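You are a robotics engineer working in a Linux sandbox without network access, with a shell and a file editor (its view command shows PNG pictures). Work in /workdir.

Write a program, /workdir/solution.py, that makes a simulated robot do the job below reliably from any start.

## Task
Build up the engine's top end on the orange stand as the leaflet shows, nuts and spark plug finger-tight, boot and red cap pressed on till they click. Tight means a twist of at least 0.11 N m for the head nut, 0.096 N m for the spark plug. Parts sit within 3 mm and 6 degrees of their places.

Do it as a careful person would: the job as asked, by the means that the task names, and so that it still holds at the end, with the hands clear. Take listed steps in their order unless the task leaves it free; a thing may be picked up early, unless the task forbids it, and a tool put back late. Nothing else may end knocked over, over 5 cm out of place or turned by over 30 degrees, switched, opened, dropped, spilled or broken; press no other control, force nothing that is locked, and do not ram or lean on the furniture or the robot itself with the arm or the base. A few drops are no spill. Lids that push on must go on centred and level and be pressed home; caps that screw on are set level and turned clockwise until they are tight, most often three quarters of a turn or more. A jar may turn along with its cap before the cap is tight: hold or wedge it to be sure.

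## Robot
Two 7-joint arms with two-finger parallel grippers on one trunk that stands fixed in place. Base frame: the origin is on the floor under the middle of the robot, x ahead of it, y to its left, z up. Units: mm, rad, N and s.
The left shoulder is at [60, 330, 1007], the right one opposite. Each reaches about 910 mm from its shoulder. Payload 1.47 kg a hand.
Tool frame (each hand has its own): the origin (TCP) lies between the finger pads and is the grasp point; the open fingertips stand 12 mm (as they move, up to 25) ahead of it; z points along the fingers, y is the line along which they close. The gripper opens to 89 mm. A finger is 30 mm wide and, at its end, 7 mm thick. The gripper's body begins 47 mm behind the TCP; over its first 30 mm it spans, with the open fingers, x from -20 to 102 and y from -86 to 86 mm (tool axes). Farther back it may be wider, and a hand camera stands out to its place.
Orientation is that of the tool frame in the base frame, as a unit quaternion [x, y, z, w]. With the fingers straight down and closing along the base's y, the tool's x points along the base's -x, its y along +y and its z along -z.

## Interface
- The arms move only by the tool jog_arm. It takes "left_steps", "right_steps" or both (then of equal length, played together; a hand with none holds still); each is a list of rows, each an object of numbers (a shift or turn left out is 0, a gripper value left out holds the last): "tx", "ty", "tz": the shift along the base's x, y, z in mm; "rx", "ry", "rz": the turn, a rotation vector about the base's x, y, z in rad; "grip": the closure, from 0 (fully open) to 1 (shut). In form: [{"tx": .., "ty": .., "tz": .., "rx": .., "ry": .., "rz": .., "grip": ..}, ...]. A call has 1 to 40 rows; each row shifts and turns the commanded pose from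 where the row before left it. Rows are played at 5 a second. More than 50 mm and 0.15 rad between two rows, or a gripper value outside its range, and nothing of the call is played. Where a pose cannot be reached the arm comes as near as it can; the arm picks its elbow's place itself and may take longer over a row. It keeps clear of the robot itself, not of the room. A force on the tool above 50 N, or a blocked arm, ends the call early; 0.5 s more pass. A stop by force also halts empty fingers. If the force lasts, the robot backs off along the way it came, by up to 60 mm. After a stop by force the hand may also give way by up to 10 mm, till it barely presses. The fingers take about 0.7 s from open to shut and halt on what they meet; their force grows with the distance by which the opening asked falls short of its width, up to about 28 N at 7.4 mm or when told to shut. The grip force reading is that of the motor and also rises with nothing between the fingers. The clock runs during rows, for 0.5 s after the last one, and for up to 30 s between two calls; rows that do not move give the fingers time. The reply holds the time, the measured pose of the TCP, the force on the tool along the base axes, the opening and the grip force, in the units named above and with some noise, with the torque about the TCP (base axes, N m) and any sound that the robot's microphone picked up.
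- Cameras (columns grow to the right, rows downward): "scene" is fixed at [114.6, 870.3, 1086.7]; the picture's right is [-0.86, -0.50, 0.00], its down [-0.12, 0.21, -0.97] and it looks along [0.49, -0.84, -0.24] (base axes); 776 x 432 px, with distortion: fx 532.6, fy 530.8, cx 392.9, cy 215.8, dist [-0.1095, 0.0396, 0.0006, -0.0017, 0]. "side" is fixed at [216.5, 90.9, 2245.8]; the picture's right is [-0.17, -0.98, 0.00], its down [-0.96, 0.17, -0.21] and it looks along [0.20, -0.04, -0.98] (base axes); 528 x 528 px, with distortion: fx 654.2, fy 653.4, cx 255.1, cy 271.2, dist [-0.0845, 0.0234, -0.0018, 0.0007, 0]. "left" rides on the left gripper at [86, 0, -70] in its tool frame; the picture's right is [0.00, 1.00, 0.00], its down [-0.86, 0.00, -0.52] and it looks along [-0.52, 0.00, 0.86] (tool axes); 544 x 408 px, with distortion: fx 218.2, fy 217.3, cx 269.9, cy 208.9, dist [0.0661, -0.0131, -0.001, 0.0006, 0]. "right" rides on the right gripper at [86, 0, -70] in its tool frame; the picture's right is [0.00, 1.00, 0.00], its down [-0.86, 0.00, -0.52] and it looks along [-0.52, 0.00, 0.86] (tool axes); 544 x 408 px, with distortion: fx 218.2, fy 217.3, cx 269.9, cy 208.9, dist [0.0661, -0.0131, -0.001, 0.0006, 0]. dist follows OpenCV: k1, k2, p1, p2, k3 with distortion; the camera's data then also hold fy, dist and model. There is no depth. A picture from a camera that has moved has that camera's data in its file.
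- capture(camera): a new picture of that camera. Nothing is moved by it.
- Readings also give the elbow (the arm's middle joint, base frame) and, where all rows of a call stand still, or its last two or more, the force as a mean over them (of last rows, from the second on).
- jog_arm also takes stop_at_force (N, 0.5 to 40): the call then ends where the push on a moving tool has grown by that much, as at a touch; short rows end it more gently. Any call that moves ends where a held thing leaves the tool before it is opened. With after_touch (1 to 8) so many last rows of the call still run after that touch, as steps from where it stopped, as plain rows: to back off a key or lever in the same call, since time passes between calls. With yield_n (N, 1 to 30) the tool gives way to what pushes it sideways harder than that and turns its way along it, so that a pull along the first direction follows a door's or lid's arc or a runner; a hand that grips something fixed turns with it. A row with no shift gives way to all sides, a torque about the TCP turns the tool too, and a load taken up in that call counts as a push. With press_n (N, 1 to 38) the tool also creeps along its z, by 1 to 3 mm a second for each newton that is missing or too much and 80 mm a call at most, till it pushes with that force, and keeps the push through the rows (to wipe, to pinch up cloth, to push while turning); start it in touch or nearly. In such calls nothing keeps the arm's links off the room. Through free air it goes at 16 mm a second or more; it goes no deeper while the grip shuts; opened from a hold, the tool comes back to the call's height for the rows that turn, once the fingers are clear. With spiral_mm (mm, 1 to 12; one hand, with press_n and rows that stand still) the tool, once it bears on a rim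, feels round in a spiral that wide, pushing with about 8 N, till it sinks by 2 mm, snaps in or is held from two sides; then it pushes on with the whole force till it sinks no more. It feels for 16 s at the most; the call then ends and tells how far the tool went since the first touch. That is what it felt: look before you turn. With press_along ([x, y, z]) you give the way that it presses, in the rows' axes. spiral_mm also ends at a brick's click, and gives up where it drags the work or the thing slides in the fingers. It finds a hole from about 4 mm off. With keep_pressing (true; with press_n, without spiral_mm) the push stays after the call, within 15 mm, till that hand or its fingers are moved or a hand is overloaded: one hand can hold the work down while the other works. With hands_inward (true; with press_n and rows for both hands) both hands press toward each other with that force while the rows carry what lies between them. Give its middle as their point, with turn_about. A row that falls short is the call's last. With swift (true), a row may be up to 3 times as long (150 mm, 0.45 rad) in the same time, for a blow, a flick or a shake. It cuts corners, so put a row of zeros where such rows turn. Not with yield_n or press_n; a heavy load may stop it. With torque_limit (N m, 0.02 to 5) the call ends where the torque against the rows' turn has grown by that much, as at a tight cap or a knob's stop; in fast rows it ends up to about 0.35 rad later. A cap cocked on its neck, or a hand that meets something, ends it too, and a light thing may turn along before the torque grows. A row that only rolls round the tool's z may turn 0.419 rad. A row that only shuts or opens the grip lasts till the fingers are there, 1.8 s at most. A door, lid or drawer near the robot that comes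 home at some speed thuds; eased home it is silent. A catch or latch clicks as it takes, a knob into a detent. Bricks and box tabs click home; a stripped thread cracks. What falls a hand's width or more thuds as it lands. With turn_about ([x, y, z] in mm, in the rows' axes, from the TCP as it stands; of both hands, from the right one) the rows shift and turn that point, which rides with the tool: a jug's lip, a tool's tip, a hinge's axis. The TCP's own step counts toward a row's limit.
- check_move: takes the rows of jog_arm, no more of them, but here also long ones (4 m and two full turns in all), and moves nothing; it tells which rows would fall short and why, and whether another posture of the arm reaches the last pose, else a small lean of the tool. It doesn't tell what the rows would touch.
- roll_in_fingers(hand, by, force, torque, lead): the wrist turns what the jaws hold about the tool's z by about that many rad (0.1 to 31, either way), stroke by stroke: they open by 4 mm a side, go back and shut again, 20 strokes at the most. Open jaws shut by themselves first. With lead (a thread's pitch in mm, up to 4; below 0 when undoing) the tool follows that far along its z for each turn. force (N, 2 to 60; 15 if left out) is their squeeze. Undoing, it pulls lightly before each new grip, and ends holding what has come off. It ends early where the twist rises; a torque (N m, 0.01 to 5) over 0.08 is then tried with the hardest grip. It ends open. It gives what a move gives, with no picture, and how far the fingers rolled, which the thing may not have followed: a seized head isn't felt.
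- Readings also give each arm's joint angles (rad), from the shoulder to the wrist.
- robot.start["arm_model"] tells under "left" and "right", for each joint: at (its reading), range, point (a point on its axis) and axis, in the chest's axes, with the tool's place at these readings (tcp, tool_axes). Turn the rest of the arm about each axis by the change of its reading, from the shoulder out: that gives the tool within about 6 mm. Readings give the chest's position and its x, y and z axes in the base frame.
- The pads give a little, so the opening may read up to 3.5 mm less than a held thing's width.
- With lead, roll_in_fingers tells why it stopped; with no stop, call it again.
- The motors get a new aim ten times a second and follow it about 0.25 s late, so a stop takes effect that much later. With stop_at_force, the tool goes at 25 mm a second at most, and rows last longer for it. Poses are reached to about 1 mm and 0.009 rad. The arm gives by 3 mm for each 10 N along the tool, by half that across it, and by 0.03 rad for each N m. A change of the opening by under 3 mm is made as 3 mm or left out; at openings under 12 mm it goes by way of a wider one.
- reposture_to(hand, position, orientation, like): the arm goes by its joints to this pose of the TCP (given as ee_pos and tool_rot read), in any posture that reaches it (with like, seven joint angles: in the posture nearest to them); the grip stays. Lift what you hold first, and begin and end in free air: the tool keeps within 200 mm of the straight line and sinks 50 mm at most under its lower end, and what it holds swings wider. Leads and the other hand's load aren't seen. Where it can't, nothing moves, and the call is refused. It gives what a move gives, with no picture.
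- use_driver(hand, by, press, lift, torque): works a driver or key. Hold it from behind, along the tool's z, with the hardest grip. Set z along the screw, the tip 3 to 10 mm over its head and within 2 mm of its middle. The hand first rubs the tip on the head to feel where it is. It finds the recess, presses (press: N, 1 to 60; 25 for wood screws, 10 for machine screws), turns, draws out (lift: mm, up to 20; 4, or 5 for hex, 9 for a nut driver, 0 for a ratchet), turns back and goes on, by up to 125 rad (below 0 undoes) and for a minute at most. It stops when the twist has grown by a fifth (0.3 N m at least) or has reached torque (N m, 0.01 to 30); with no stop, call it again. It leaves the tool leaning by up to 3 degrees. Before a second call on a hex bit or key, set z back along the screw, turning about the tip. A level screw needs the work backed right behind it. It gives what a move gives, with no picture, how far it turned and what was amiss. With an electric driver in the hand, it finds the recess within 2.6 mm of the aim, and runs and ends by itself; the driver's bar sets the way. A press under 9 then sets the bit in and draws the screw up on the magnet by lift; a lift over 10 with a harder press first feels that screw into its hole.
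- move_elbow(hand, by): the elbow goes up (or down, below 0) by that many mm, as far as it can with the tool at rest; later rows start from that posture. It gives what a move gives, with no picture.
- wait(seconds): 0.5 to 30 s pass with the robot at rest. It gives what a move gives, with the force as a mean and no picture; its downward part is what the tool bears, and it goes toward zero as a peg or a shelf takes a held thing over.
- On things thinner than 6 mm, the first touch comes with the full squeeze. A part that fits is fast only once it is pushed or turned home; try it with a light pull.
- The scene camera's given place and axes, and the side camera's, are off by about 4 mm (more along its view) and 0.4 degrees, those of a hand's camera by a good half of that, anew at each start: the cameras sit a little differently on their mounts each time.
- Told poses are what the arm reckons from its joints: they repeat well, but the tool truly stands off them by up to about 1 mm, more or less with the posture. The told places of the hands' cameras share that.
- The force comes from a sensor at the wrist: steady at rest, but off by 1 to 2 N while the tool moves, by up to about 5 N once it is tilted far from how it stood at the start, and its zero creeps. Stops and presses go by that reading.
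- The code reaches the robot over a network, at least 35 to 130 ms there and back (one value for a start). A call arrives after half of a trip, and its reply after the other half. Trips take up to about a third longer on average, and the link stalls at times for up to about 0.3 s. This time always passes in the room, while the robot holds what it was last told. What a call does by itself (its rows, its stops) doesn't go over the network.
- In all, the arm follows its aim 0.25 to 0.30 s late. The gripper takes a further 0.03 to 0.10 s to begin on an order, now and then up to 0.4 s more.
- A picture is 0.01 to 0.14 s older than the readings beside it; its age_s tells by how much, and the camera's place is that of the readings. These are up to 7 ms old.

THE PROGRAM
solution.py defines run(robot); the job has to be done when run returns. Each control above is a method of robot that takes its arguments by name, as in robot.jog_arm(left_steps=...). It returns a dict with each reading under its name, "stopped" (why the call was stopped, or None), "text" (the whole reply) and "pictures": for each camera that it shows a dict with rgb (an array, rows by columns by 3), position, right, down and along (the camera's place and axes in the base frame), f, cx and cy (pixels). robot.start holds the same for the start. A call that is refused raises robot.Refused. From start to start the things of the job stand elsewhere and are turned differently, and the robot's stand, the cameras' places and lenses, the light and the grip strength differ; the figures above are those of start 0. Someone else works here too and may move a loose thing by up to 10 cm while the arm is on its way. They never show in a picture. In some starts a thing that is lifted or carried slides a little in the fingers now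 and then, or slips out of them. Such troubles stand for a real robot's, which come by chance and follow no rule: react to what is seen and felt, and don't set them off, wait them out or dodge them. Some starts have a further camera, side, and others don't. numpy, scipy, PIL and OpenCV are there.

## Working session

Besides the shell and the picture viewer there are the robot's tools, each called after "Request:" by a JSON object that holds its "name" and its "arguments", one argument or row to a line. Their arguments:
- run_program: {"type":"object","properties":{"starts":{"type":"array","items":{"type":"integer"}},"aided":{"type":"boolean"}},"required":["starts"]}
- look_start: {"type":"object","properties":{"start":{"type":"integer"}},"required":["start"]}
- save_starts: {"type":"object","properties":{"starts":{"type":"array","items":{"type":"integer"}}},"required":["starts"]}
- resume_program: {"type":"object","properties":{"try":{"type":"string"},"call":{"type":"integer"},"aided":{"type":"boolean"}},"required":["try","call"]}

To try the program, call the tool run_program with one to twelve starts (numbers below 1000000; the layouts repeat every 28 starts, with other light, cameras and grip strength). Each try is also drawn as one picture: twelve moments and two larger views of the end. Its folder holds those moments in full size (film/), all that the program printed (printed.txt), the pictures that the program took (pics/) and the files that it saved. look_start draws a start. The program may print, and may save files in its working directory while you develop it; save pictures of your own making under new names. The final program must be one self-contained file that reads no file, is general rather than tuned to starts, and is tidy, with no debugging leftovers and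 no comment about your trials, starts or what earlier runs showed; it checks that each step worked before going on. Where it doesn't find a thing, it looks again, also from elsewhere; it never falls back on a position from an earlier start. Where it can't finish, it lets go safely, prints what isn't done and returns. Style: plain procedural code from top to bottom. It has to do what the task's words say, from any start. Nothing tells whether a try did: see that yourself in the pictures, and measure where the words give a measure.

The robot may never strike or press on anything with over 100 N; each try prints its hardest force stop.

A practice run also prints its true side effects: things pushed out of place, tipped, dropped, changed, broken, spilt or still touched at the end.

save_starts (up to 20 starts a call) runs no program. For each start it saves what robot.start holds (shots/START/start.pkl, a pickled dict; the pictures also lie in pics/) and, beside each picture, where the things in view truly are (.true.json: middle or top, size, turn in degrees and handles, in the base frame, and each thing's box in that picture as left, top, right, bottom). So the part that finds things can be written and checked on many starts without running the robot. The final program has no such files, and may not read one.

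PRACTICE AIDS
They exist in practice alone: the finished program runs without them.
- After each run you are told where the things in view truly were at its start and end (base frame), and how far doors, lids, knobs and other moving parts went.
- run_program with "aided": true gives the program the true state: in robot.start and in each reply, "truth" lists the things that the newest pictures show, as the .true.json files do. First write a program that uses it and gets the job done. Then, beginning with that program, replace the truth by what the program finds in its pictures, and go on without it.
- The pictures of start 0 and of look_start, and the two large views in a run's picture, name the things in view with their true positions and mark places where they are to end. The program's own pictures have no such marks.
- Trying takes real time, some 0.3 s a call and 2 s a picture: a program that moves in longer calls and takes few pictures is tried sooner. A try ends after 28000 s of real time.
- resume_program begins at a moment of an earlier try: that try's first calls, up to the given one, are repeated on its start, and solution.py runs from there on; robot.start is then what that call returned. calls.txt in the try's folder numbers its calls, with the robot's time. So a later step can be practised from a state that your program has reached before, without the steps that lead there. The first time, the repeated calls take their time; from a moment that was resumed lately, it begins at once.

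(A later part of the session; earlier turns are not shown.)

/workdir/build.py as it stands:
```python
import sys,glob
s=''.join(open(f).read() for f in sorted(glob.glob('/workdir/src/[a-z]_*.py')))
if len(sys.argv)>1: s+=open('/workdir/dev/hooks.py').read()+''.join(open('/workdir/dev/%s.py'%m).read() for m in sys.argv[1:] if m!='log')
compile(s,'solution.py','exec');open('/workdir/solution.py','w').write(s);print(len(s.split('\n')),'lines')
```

```bash
cd /workdir; ls runs/ | tail -8; W=200; for r in 018_start4 018_start9; do echo == $r; sed -n '/SURVEY/,$p' runs/$r/log.txt | grep -E 'again|##|plan|op (1[0-9]|[0-9])\.|FORCE|LAY' | sed -E 's/ J \[[^]]*\]//; s/ +/ /g; s/stopped in row ([0-9]+) \((left|right) hand\)/@\1/' | cut -c1-160 | grep -v 'plan washer' | head -70; done; cat tmp/v.py; cat tmp/lib.py
```

```text
016_start4
016_start6
017_start0
017_start2
017_start4
017_start8
018_start4
018_start9
== 018_start4
 look 12 ['look_again']
 again washer 0.97 [485.4 -41.9 756.9] az5.8 tilt0.0 d [-0.4 0.3 0.6] T[486. -42. 758.] y-90 t0
 look 13 ['look_again']
 again washer 0.93 [485.2 -41.9 756.9] az0.4 tilt0.0 d [-0.3 0. 0. ] T[486. -42. 758.] y-90 t0
 .67 l j1 [490.7 -43.9 778.2] ln0 tw26 F [0.1, 0.3, 0.0] Mz -0.01 op 16.7 
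 .69 l j4 [490.7 -43.6 824.1] ln0 tw26 F [0.2, 0.5, 0.3] Mz -0.01 op 16.7 
 LAY_DOWN
 .70 l j2 [491.2 -43. 854.9] ln0 tw26 F [0.3, 0.2, -0.1] Mz -0.01 op 16.7 
 .74 l j14 [ 464.8 333.4 1027.2] ln0 tw-15 F [-0.4, 0.4, -0.1] Mz -0.02 op 16.7 
 .76 l r0 [ 389.7 399.8 1027. ] ln0 tw-12 F [0.0, 0.5, 0.3] Mz 0.0 op 16.7 
 .80 l j20 [ 399.6 -270.1 795.2] ln0 tw15 F [0.5, 0.6, 0.4] Mz -0.02 op 16.7 
 .82 l j7 [ 399.4 -270.1 774. ] ln0 tw15 F [0.0, 0.4, 0.4] Mz -0.02 op 16.7 @7: FORCE
## moved washer
 look 14 ['look_again']
 again washer 0.88 [ 395.5 -265.8 748.9] az1.6 tilt0.0 d [ 0.5 0.2 -0. ] T[ 396. -267. 750.] y-122 t0
 look 15 ['look_again']
 again washer 0.82 [ 395.1 -266. 748.9] az-1.2 tilt0.0 d [-0.4 -0.2 0. ] T[ 396. -267. 750.] y-122 t0
 .95 l j7 [ 394.8 -266.5 773.6] ln0 tw14 F [-0.1, 0.5, 1.2] Mz 0.01 op 30.4 @7: FORCE
 .96 l j1 [ 395. -266.3 773.9] ln0 tw14 F [0.6, 0.8, 1.3] Mz -0.01 op 16.7 
 .97 l j4 [ 394.4 -266.7 819.4] ln0 tw15 F [0.5, 0.3, 0.1] Mz -0.02 op 16.7 
 LAY_DOWN
 .99 l j5 [ 395. -265.4 797.6] ln0 tw15 F [0.1, 0.6, -0.1] Mz -0.01 op 16.7 
 .101 l j7 [ 395.3 -266.4 773.9] ln0 tw15 F [0.0, 0.2, 0.5] Mz 0.0 op 16.7 @7: FORCE
## moved washer
 look 16 ['look_again']
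 again washer 0.87 [ 395.2 -266.4 748.9] az2.2 tilt0.0 d [ 0.2 -0.4 -0. ] T[ 396. -267. 750.] y-122 t0
 look 17 ['look_again']
 again washer 0.83 [ 395.1 -266.4 748.9] az1.7 tilt0.0 d [-0.2 -0. -0. ] T[ 396. -267. 750.] y-122 t0
 .111 l j7 [ 394.9 -266.5 773.5] ln0 tw18 F [0.2, 1.0, 0.6] Mz 0.0 op 31.2 @7: FORCE
 .112 l j1 [ 395.1 -266.6 774.1] ln0 tw18 F [0.1, 0.8, 1.6] Mz -0.01 op 16.5 
 .114 l j4 [ 395.6 -266.1 818.8] ln0 tw18 F [-0.2, 0.3, 0.0] Mz -0.03 op 16.5 
 LAY_DOWN
 .116 l j5 [ 394. -266.1 798.4] ln0 tw16 F [0.5, 0.2, 0.0] Mz -0.01 op 16.5 
 .118 l j7 [ 394.2 -266.3 774. ] ln0 tw16 F [0.2, 0.3, 0.7] Mz -0.01 op 16.5 @7: FORCE
## moved washer
 plan base gasket left c2.0 [614.3 466.5 767.2] op89 w86
 look 18 ['look_again']
 again base gasket 0.81 [613.9 467.1 756.9] az179.8 tilt0.4 d [-0.4 0.5 0.1] T[615. 467. 758.] y-90 t0
 plan base gasket left c1.8 [613.9 467. 767.2] op89 w86
 look 19 ['look_again']
 again base gasket 0.79 [614.2 467.3 757. ] az179.8 tilt0.5 d [0.3 0.2 0.1] T[615. 467. 758.] y-90 t0
 plan base gasket left c2.0 [620.3 467.2 767.1] op89 w86
 LAY_DOWN
 .142 l j7 [438.6 501.3 762.9] ln0 tw36 F [-0.1, 0.1, 1.3] Mz -0.01 op 86.0 @7: FORCE
## moved base gasket
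 plan base gasket left c6.9 [406.9 512.2 772.9] op35 w21
 look 20 ['look_again']
 again base gasket 0.84 [435.6 495.6 750.8] az-120.3 tilt0.4 d [ 0.6 -0.4 2.1] T[436. 496. 750.] y-30 t0
 plan base gasket None
 plan base gasket None
## base gasket the base gasket can't be taken as it lies
 plan base gasket None
## no plan base gasket
 look 21 ['look_again']
 again washer 0.93 [ 485.8 -103. 756.9] az-1.3 tilt0.0 d [ 0.3 -0.8 0.3] T[ 486. -102. 758.] y-90 t0
 look 22 ['look_again']
 again washer 0.89 [ 485.4 -102.9 756.9] az0.1 tilt0.0 d [-0.4 0.1 0. ] T[ 486. -102. 758.] y-90 t0
 .158 l j1 [ 485.2 -103.3 778. ] ln0 tw106 F [0.1, 0.1, 0.5] Mz 0.0 op 16.7 
 .160 l j4 [ 485. -103.1 824.3] ln0 tw106 F [-0.3, 0.2, 0.0] Mz -0.02 op 16.7 
 LAY_DOWN
 .164 l j19 [ 392.3 -192.2 796. ] ln0 tw-2 F [0.2, 0.4, 0.5] Mz -0.01 op 16.7 
 .166 l j7 [ 392.1 -192. 773.9] ln0 tw-2 F [-0.3, 0.2, 1.2] Mz 0.0 op 16.7 @7: FORCE
## moved washer
 look 23 ['look_again']
 again washer 0.83 [ 391.9 -191.7 748.9] az1.7 tilt0.0 d [-0.1 0.3 -0. ] T[ 393. -193. 750.] y151 t0
 look 24 ['look_again']
 again washer 0.82 [ 391.7 -192. 748.9] az5.6 tilt0.0 d [-0.2 -0.2 -0. ] T[ 393. -193. 750.] y151 t0
 .177 l j7 [ 391.5 -192.3 773.6] ln0 tw3 F [0.0, 0.8, 0.8] Mz 0.0 op 30.4 @7: FORCE
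 .178 l j1 [ 391.6 -192.4 773.9] ln0 tw3 F [0.3, 0.1, 0.9] Mz 0.0 op 16.7 
 .180 l j4 [ 391.6 -192.3 819.6] ln0 tw3 F [0.5, 0.1, 0.0] Mz -0.01 op 16.7 
== 018_start9
 look 12 ['look_again']
 again washer 0.97 [485.9 -43.7 757.6] az-2.2 tilt0.0 d [-1.6 0.1 -0.3] T[486. -44. 758.] y-92 t0
 look 13 ['look_again']
 again washer 0.92 [485.7 -43.6 757.6] az-0.2 tilt0.0 d [-0.2 0.1 -0. ] T[486. -44. 758.] y-92 t0
 .70 l j1 [485.7 -43.7 778.8] ln0 tw41 F [-0.4, -0.3, -0.1] Mz 0.0 op 16.9 
 .71 l j4 [485.6 -43.4 824.9] ln0 tw41 F [-0.6, -0.4, -0.3] Mz 0.0 op 16.9 
 LAY_DOWN
 .76 l j17 [438.1 505.1 795.7] ln0 tw35 F [-0.3, -0.2, -0.1] Mz 0.0 op 16.9 
 .78 l j7 [437.9 504.4 774.2] ln0 tw35 F [-0.5, -0.2, -0.2] Mz 0.0 op 16.9 @7: FORCE
## moved washer
 look 14 ['look_again']
 again washer 0.88 [437.4 504.5 749.6] az-1.8 tilt0.0 d [ 0.4 -0.5 -0. ] T[438. 505. 750.] y-32 t0
 look 15 ['look_again']
 again washer 0.81 [437.4 504.3 749.6] az-0.7 tilt0.0 d [-0. -0.2 -0. ] T[438. 505. 750.] y-32 t0
 .88 l j7 [437.8 504.1 773.8] ln0 tw34 F [-0.2, 0.3, 1.1] Mz 0.0 op 31.0 @7: FORCE
 .90 l j1 [438. 504.3 775. ] ln0 tw34 F [-1.6, 0.0, 3.7] Mz -0.01 op 0.0 
## washer the fingers didn't get hold of the washer
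 look 16 ['look_again']
 again washer 0.72 [440.9 503.1 749.6] az0.2 tilt0.0 d [ 3.5 -1.2 0. ] T[441. 504. 750.] y-33 t0
 look 17 ['look_again']
 again washer 0.80 [440.7 503.2 749.6] az-3.4 tilt0.0 d [-0.2 0. -0. ] T[441. 504. 750.] y-33 t0
 .99 l j7 [440.5 502.5 786.5] ln0 tw32 F [-0.7, -0.4, 0.0] Mz 0.0 op 31.0 @4: FORCE
## washer the fingers met something beside the washer
 plan base gasket None
## no plan base gasket
 look 18 ['look_again']
 again washer 0.94 [ 480.2 -224. 757.6] az-1.9 tilt0.0 d [-1.5 -0.1 0.1] T[ 480. -224. 758.] y-92 t0
 look 19 ['look_again']
 again washer 0.88 [ 480. -224. 757.6] az-2.1 tilt0.0 d [-0.2 -0.1 -0. ] T[ 480. -224. 758.] y-92 t0
## washer the fingers met something beside the washer
 look 20 ['look_again']
 again washer 0.92 [ 480.1 -223.9 757.6] az-8.4 tilt0.0 d [ 0.2 0.2 -0. ] T[ 480. -224. 758.] y-92 t0
 look 21 ['look_again']
 again washer 0.90 [ 480. -224.1 757.6] az-0.4 tilt0.0 d [-0.1 -0.2 -0. ] T[ 480. -224. 758.] y-92 t0
 .122 l j1 [ 480.5 -224.4 779.3] ln0 tw97 F [-0.3, -0.2, 0.2] Mz -0.01 op 16.9 
 .123 l j4 [ 480.5 -224.1 825.1] ln0 tw97 F [-0.6, -0.3, -0.2] Mz -0.01 op 16.9 
 LAY_DOWN
 .126 l j8 [ 390.7 -265.4 796.6] ln0 tw76 F [-0.3, -0.1, 0.0] Mz -0.01 op 16.9 
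 .128 l j7 [ 390.7 -265.2 774.1] ln0 tw76 F [-0.3, -0.1, 0.6] Mz 0.0 op 16.9 @7: FORCE
## moved washer
 look 22 ['look_again']
 again washer 0.89 [ 390.9 -265.7 749.6] az-0.1 tilt0.0 d [-0.1 -0.7 -0. ] T[ 391. -266. 750.] y-121 t0
 look 23 ['look_again']
 again washer 0.80 [ 390.1 -266. 749.6] az-5.8 tilt0.0 d [-0.8 -0.2 0. ] T[ 391. -266. 750.] y-121 t0
 .139 l j7 [ 390.2 -265.4 773.7] ln0 tw71 F [-0.8, -0.3, 0.6] Mz 0.01 op 31.0 @7: FORCE
 .140 l j1 [ 390.4 -266.1 775. ] ln0 tw71 F [-1.3, 1.4, 3.5] Mz 0.0 op 0.0 
## washer the fingers didn't get hold of the washer
## stopped: test
## not done: cap, dowel, dowel, base gasket, barrel, dowel, dowel, head gasket, head, washer, washer, washer, washer, nut, nut, nut, nut, plug, boot
from lib import *
# v.py RUN [half=30] looks... : close-ups (raw / overlay) of what each look was for
def focus(d):
    job=d['job'];why=d['why'][-1];hand=d['shot']['hand'];tool=d['shot']['own'][0]['pose']
    if why=='look_again': it=d['item'];return dict(it,model=MODELS[it['kind']]),[]
    if job['load']: return dict(job['load'],pose=tool@job['load']['pose']),[]
    t=job['to do'][0];return thing(t['kind'],job['engine']['pose']@t['seat']),[job['engine']]
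if __name__=='__main__':
    run='/workdir/runs/'+sys.argv[1];A=[];B=[];half=30
    for a in sys.argv[2:]:
        if a[0]=='h': half=int(a[1:]);continue
        if '_' in a: run='/workdir/runs/'+a;continue
        d=loadlook(run+'/look%03d.pkl'%int(a));v=lookview(d);it,oth=focus(d)
        b=closeup(v,it,half,240,oth);r=int(half*218/np.linalg.norm(middle_of(it)-v['eye'][:3,3]))
        A.append(cv2.resize(draw(v,[],240/(2*r+1),(pixels(v,middle_of(it)[None])[0],r)),(240,240)));cv2.putText(A[-1],a,(3,14),0,.5,(0,255,255));B.append(b)
    n=min(len(A),6);ims=[]
    for i in range(0,len(A),n):
        pad=[A[0]*0]*(n-len(A[i:i+n]));ims+=A[i:i+n]+pad+B[i:i+n]+pad
    sheet(ims,n)
import sys,glob,json,pickle,time
sys.path.insert(0,'/workdir/tmp')
for _f in sorted(glob.glob('/workdir/src/[a-z]_*.py')): exec(compile(open(_f).read(),_f,'exec'))
import geo,truth as TR
np.set_printoptions(precision=2,suppress=True,linewidth=200)
def toolpose(st,h): return frame(st[h+'_ee_pos'],Rotation.from_quat(st[h+'_tool_rot']).as_matrix())
def survey_views(s,pat='runs/012_start%d/pics/0*%s.png'):
    st=geo.start(s);V=[]
    for h in HANDS:
        P=[geo.load(f) for f in sorted(glob.glob('/workdir/'+pat%(s,h)))]
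        told=np.linalg.inv(toolpose(st,h))@told_eye(st['pictures'][h])
        m=true_mount(P,told,88.8);cast=np.median([colour_cast(p['rgb']) for p in P[1:]],0)
        for p in P[1:]:
            tool=told_eye(p)@np.linalg.inv(told)
            v=make_view(p,tool@m,cast,[thing('hand',tool,model(finger_solids(88.8)))]);v['rgb']=p['rgb'];v['fix']=np.linalg.inv(told)@m;V.append(v)
    return V
def draw(view,items,scale=1,box=None,others=()):
    im=view['rgb'][:,:,::-1];o=np.zeros(2)
    if box is not None:
        c,r=box;im=cv2.getRectSubPix(np.ascontiguousarray(im),(2*r+1,2*r+1),(float(c[0]),float(c[1])));o=np.array(c)-r
    im=cv2.resize(im,None,fx=scale,fy=scale,interpolation=cv2.INTER_CUBIC);im=(255*(im/255.)**.8).astype(np.uint8)
    for it in items:
        if not it['model']['edges']: 
            for b in it['model']['solids']: cv2.polylines(im,[cv2.convexHull(((pixels(view,carry(it['pose'],b['corners']))-o+.5)*scale-.5).round().astype(np.int32))],True,(255,255,0),1)
            continue
        p=edge_points(view,it['model'],it['pose'],others)[0]
        for u in (pixels(view,carry(it['pose'],p))-o+.5)*scale-.5: cv2.circle(im,tuple(u.round().astype(int).tolist()),1 if scale>2.5 else 0,(255,0,255),-1)
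    return im
def closeup(view,it,half,out=260,others=()):
    m=middle_of(it);r=int(half*218/np.linalg.norm(m-view['eye'][:3,3]))
    im=draw(view,[it],out/(2*r+1),(pixels(view,m[None])[0],r),others);return cv2.resize(im,(out,out))
def sheet(ims,cols,f='/workdir/tmp/a.png'):
    ims=list(ims)
    while len(ims)%cols: ims.append(ims[0]*0)
    cv2.imwrite(f,np.vstack([np.hstack(ims[i:i+cols]) for i in range(0,len(ims),cols)]))
NAMES={'barrel':'cylinder barrel','head':'cylinder head','base gasket':'base gasket','head gasket':'head gasket','nut':'head nut','washer':'copper washer','dowel':'hollow dowel','plug':'spark plug','boot':'plug boot','cap':'filler cap'}
def views_from(s,files):
    st=geo.start(s%28 if s<28 else s%28);M={};V=[]
    for h in HANDS:
        P=[geo.load(f) for f in sorted(glob.glob('/workdir/runs/012_start%d/pics/0*%s.png'%(s,h)))]
        told=np.linalg.inv(toolpose(st,h))@told_eye(st['pictures'][h]);M[h]=told,true_mount(P,told,88.8),np.median([colour_cast(p['rgb']) for p in P[1:]],0)
    for f in files:
        p=geo.load(f);told,m,cast=M['left' if 'left' in f.split('/')[-1] else 'right'];tool=told_eye(p)@np.linalg.inv(told)
        v=make_view(p,tool@m,cast,[thing('hand',tool,model(finger_solids(88.8)))]);v['rgb']=p['rgb'];v['f']=f;V.append(v)
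    return V
def loadlook(f):
    d=pickle.load(open(f,'rb'));d['shot']['picture']['rgb']=cv2.imdecode(d['shot']['picture']['rgb'],1);return d
def lookview(d,job=None):
    v=view_of(job or d['job'],d['shot']);v['rgb']=d['shot']['picture']['rgb'];return v
def relink(job):
    for k in job['parts']: k['model']=MODELS[k['kind']];k['views']=[]
    return job
def worldof(s):
    f=[f for f in sorted(glob.glob('/workdir/runs/0*_start*/world.pkl')) if int(f.split('start')[1].split('/')[0])%28==s][-1]
    return relink(pickle.load(open(f,'rb'))),f[:-9]
def compare(s,job):
    T=TR.things(s);e,a=TR.engine(s);p=job['engine']['pose'];L=['%d E%s a%.1f'%(s,(p[:3,3]-np.r_[e,740]).round(1),wrapped(bearing(p[:3,0])-np.degrees(a)))]
    for it in job['parts']:
        k=it['kind'];m=middle_of(it)+(it['pose'][:3,0]*6 if k=='barrel' else 0);c=[t for t in T if t['name']==NAMES.get(k,k)];t=min(c,key=lambda t:np.linalg.norm(t['centre']-m)) if c else None
        tilt=np.degrees(np.arccos(it['pose'][2,2]));x=''
        if t and np.linalg.norm(m-t['centre'])<15:
            d=m-t['centre'];da=wrapped(bearing(it['pose'][:3,2])-t['yaw']+90) if k=='nut' else wrapped(bearing(it['pose'][:3,0])-t['yaw'])
            da={'barrel':da,'nut':da,'head':wrapped(2*da)/2}.get(k,wrapped(4*da)/4 if 'gask' in k else 0)
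            if np.abs(d).max()>2.5: x+=' d%s'%d.round()
            if abs(tilt-t['tilt'])>6: x+=' t%d/%d'%(tilt,t['tilt'])
            if abs(da)>5: x+=' a%d'%da
        elif k in('dowel','washer','barrel','head','base gasket','head gasket'): x+=' FALSE%s'%m.round()
        elif k in('plug','boot','nut') and abs(tilt-90)>12: x+=' t%d'%tilt
        if x or it['score']<.4: L.append('%s %d%s'%(k,100*it['score'],x))
    L+=['%s%s'%(c['kind'],(c['model']['corners'].min(0)[:2]-e).round()) for c in job['clutter'] if c['kind']=='leaflet']+['boards %d'%len(job['boards'])]+['LACK '+k for k in WANTED if lacking(job,k)]
    print(' | '.join(L))
```

```bash
cd /workdir; grep -n -B3 -A3 'met something' runs/018_start9/log.txt | cut -c1-260; grep -n 'look 15' -A10 runs/018_start9/log.txt | cut -c1-220; tail -12 runs/018_start4/log.txt | cut -c1-200; cat runs/018_start9/printed.txt; ls runs/018_start9
```

```text
96-  .98 l j1 [441.2 502.9 795.7] ln0 tw32 F [-0.2, -0.1, 0.1] Mz 0.01 op 31.0 J [-0.1  0.6  0.6] 
97-  .99 l j7 [440.5 502.5 786.5] ln0 tw32 F [-0.7, -0.4, 0.0] Mz 0.0 op 31.0 J [-0.1  0.5  0.6] stopped in row 4 (left hand): FORCE
98-  .100 l j2 [440.1 504.1 813.8] ln0 tw32 F [-0.4, -0.4, -0.3] Mz 0.0 op 31.0 J [-0.   0.6  0.6] 
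99:## washer the fingers met something beside the washer
100- SET_ASIDE
101-  plan base gasket None
102-## no plan base gasket
--
113-  plan washer left c2.2 [ 480. -224.  779.] op31 w17
114-  .111 l j6 [ 480.6 -223.8  781.3] ln0 tw96 F [-0.2, -0.6, 0.0] Mz -0.01 op 31.0 J [-0.5  1.2  1.9] 
115-  .112 l j3 [ 479.6 -223.7  818.4] ln0 tw96 F [-0.4, -1.0, 0.0] Mz -0.01 op 31.0 J [-0.4  1.2  1.9] 
116:## washer the fingers met something beside the washer
117- SET_ASIDE
118-  plan washer left c2.2 [ 480. -224.  779.] op31 w17
119-  .114 l j5 [ 479.7 -224.4  839.4] ln0 tw96 F [-0.2, 0.0, 0.1] Mz 0.01 op 31.0 J [-0.4  1.3  1.8] 
77:   look 15 ['look_again']
78-  again washer 0.81 [437.4 504.3 749.6] az-0.7 tilt0.0 d [-0.  -0.2 -0. ] T[438. 505. 750.] y-32 t0
79-  plan washer left c3.4 [437.4 504.3 773.5] op31 w17
80-  .86 l j1 [437.3 504.2 795.3] ln0 tw34 F [0.0, -0.2, 0.0] Mz 0.0 op 31.0 J [-0.1  0.6  0.6] 
81-  .88 l j7 [437.8 504.1 773.8] ln0 tw34 F [-0.2, 0.3, 1.1] Mz 0.0 op 31.0 J [-0.1  0.5  0.7] stopped in row 7 (left hand): FORCE
82-  .90 l j1 [438.  504.3 775. ] ln0 tw34 F [-1.6, 0.0, 3.7] Mz -0.01 op 0.0 J [-0.1  0.5  0.7] 
83-  .92 l j5 [437.6 504.4 814.2] ln0 tw34 F [-0.1, -0.5, -0.1] Mz 0.0 op 31.0 J [-0.   0.6  0.6] 
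84-## washer the fingers didn't get hold of the washer
85- SET_ASIDE
86-  plan washer left c3.4 [437.4 504.3 773.5] op31 w17
87-  .94 l j5 [437.2 504.4 833.1] ln0 tw35 F [-0.3, -0.2, -0.2] Mz 0.0 op 31.0 J [-0.   0.7  0.6] 
  plan washer left c3.5 [ 391.8 -192.4  772.9] op31 w17
  .189 l j1 [ 391.8 -193.3  832.5] ln0 tw-3 F [0.3, 0.0, 0.3] Mz -0.01 op 31.2 J [-0.1  1.   0. ] 
  .191 l j9 [ 391.5 -192.1  796.1] ln0 tw-4 F [-0.1, 0.3, 0.6] Mz 0.01 op 31.2 J [-0.1  0.9  0. ] 
   look 26 ['look_again']
  again washer 0.84 [ 392.  -192.5  748.9] az-1.0 tilt0.0 d [ 0.2 -0.1 -0. ] T[ 393. -194.  750.] y146 t0
  plan washer left c3.5 [ 392.  -192.5  772.9] op31 w17
  .194 l j7 [ 391.6 -192.5  773.5] ln0 tw-4 F [-0.1, 0.4, 0.8] Mz -0.01 op 31.2 J [-0.1  0.8  0. ] stopped in row 7 (left hand): FORCE
  .195 l j1 [ 392.  -193.   774.9] ln0 tw-4 F [0.4, 0.2, 3.0] Mz -0.01 op 0.0 J [-0.1  0.9  0. ] 
  .197 l j5 [ 391.7 -192.2  813.5] ln0 tw-4 F [0.2, 0.5, -0.1] Mz 0.0 op 30.8 J [-0.1  0.9  0. ] 
## washer the fingers didn't get hold of the washer
## stopped: test
## not done: cap, dowel, dowel, base gasket, barrel, dowel, dowel, head gasket, head, washer, washer, washer, washer, nut, nut, nut, nut, plug, boot
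moved washer
washer the fingers didn't get hold of the washer
washer the fingers met something beside the washer
no plan base gasket
washer the fingers met something beside the washer
moved washer
washer the fingers didn't get hold of the washer
stopped: test
not done: cap, dowel, dowel, base gasket, barrel, dowel, dowel, head gasket, head, washer, washer, washer, washer, nut, nut, nut, nut, plug, boot
calls.txt
film
film.png
log.txt
look001.pkl
look002.pkl
look003.pkl
look004.pkl
look005.pkl
look006.pkl
look007.pkl
look008.pkl
look009.pkl
look010.pkl
look011.pkl
look012.pkl
look013.pkl
look014.pkl
look015.pkl
look016.pkl
look017.pkl
look018.pkl
look019.pkl
look020.pkl
look021.pkl
look022.pkl
look023.pkl
pics
printed.txt
solution.py
world.pkl
```

```bash
cd /workdir/tmp; export OMP_NUM_THREADS=1; grep -n 'plug' ../runs/017_start4/log.txt | grep -v plan | cut -c1-200 | head -30; python v.py 017_start4 h38 123 124 125 128 129 130 017_start2 69 70
```

```text
37:    plug 0.47 [396.6 393.6 756.3] az-139.7 tilt88.5
847: STEP 17 plug t 1012.1 real 2311
851:## the plug isn't where it was seen; trying again
852:  search {'plug': 1}
878:  again plug 0.40 [396.5 393.1 756.2] az-139.6 tilt90.0 d [ 1.1  1.3 -0.9] 
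883:  again plug 0.37 [397.5 393.8 756.2] az-139.8 tilt90.0 d [0.9 0.6 0. ] 
913:   seen plug ['0.16/0.64', '0.12/0.71'] None 
917:   seen plug ['0.19/0.64', '0.12/0.72'] None 
921:   seen plug ['0.18/0.64', '0.12/0.72'] None 
922:## the plug isn't seen in its place; trying again
923:  search {'plug': 1}
989:## stopped: no plug can be found
990:## not done: plug, boot
```

View /workdir/tmp/a.png

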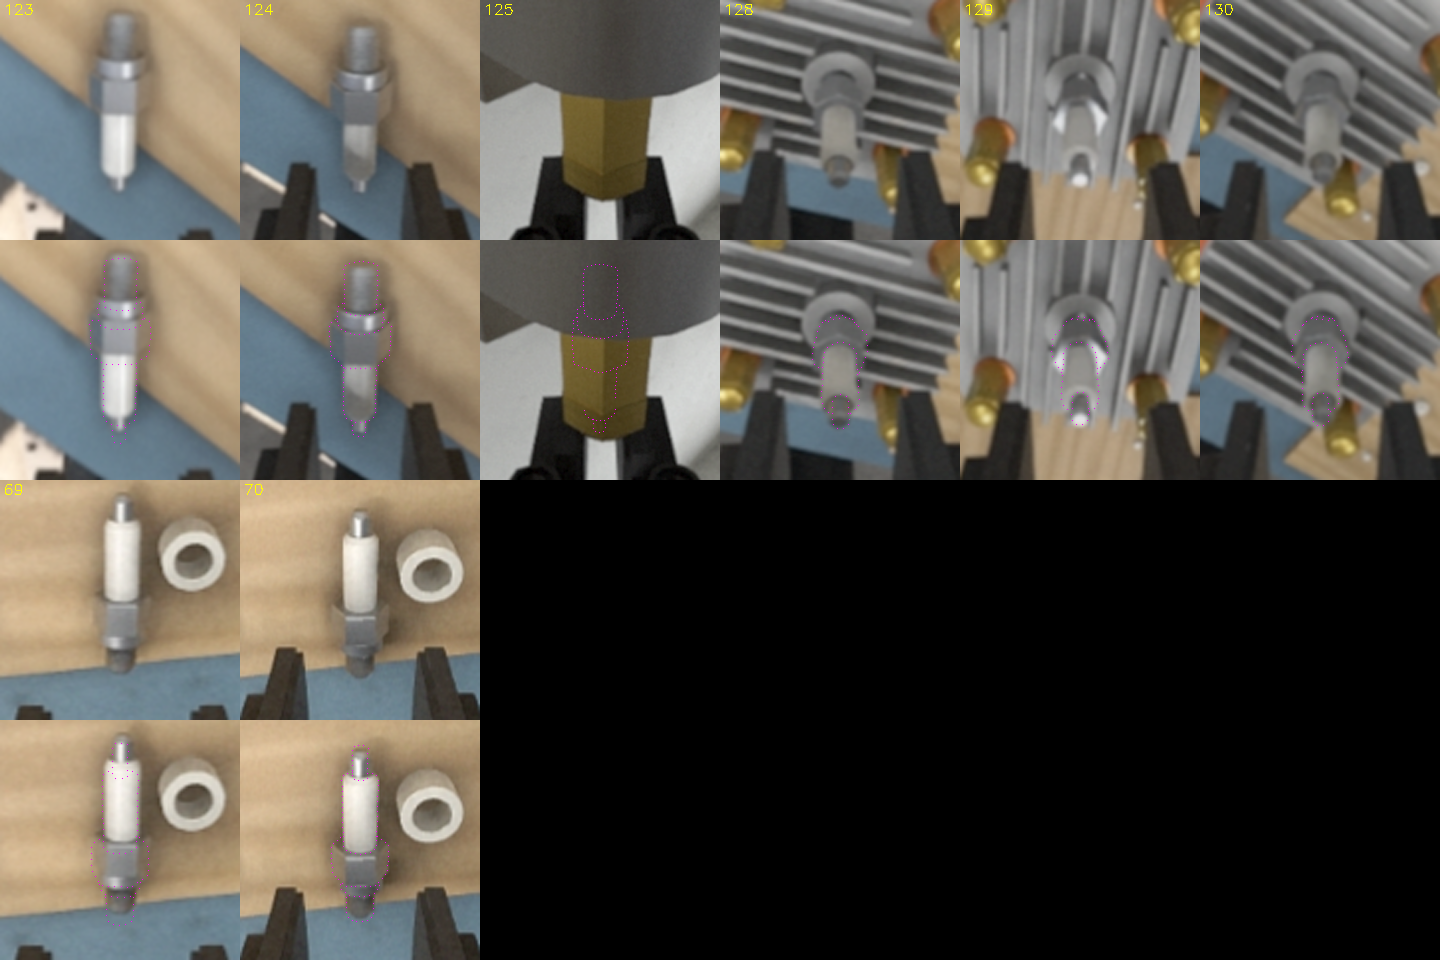

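```bash
cd /workdir/tmp; cat z1.py | head -30; ls -d ../runs/0*/ | xargs -n1 -I{} sh -c 'test -f {}world.pkl && echo -n "{} "' | sed 's#../runs/##g'; echo; cat p1.py
```

```text
from lib import *
def sviews(d,job):
    V=[]
    for f in sorted(glob.glob(d+'look*.pkl')):
        L=loadlook(f)
        if L['why'][-1] not in('sweep','find_stand'): break
        V.append(lookview(L,job))
    return V
if __name__=='__main__':
  for s in range(13):
    job,d=worldof(s);V=sviews(d,job);e=job['engine'];M=MODELS['engine'];out=[]
    out.append(e['pose'][2,3])
    for edges in (M['edges'][:1],M['edges'][1:2],M['edges'][2:]):
        out.append(fit(dict(M,edges=edges),e['pose'],V,[4,4,4,.05,.05,3],spans=(4,3,2,2))[0][2,3])
    for b in job['boards']:
        out.append(fit(dict(b['model'],edges=b['model']['edges'][:1]),b['pose'],V,[3,3,4,.05,.05,2],[e]+job['parts'],spans=(4,3,2,2))[0][2,3])
    o2=[]
    for it in job['parts']:
        if it['kind'] in('barrel','head','base gasket','washer'):
            z=fit(it['model'],it['pose'],views_of(V,middle_of(it),6),[3,3,4,5,5,3],neighbours([o for o in job['parts']+[e] if o is not it],middle_of(it)),spans=(3,2,2))[0][2,3]
            o2.append(z-(757 if it['kind'] in('base gasket','washer') else 749))
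    print(s,(np.array(out)-740).round(1),np.array(o2).round(1))
014_start12/ 015_start0/ 015_start1/ 015_start10/ 015_start11/ 015_start2/ 015_start3/ 015_start4/ 015_start5/ 015_start6/ 015_start7/ 015_start8/ 015_start9/ 016_start0/ 016_start2/ 016_start4/ 016_start6/ 017_start0/ 017_start2/ 017_start4/ 017_start8/ 018_start4/ 018_start9/ 
from lib import *
SH={'left':np.array([60,330,1007.]),'right':np.array([60,-330,1007.])}
def desc(plan,job):
    if plan is None: return 'NONE'
    p,r,sh=plan['pose'],plan['release'],SH[plan['hand']]
    ln=lambda p:np.degrees(np.arccos(-p[2,2]))*np.sign(p[2,0]+1e-9)
    return '%s c%.1f ln%d/%d tw%d/%d'%(plan['hand'][0],plan['cost'],round(ln(p)),round(ln(r)),twist(sh,p),twist(sh,r))
def world(s):
    W,known=pickle.load(open(f'/workdir/tmp/w{s}.pkl','rb'))
    for k in known[1:]: k['model']=MODELS[k['kind']]
    return dict(W,parts=known[1:],shoulders=SH,banned={'left':[],'right':[]},load=None,now={h+k:v for h in HANDS for k,v in (('_ee_pos',[500,0,950]),('_tool_rot',[1,0,0,0]),('_opening',89))})
def sim(s,job):
    t0=time.time();h,shift=best_slide(job);job['engine']=dict(job['engine'],pose=shifted(job['engine']['pose'],shift));out=[f'{s} slide {h} {shift} {time.time()-t0:.1f}s']
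    for task in STEPS:
        t0=time.time();plans=[best_plan(job,it,goal_of(job,task)) for it in job['parts'] if it['kind']==task['kind']];ok=[p for p in plans if p]
        plan=min(ok,key=lambda p:p['cost'],default=None)
        d=''
        if plan:
            d=' d%.0f'%max(0,-headroom(free_space(job,everything(job,plan['item'])),plan['release'][None],min(plan['width']+6,89),plan['width'])[0][0])
            job['parts']=[i for i in job['parts'] if i is not plan['item']]
        out.append('%s %s%s %d/%d'%(task['kind'],desc(plan,job),d,len(ok),len(plans))+(' %.0fs'%(time.time()-t0) if time.time()-t0>4 else ''))
        job['engine']=dict(job['engine'],model=with_part(job['engine']['model'],task['kind'],task['tight']))
    print(' | '.join(out),flush=True)
if __name__=='__main__':
    for s in map(int,sys.argv[1:]): sim(s,world(s))xargs: warning: options --max-args and --replace/-I/-i are mutually exclusive, ignoring previous --max-args value
```

```bash
cd /workdir; cat dev/survey.py; python build.py survey
```

```text
def bring_in_reach(job): raise Failed('survey only')
def finish(job): pass
1906 lines
```

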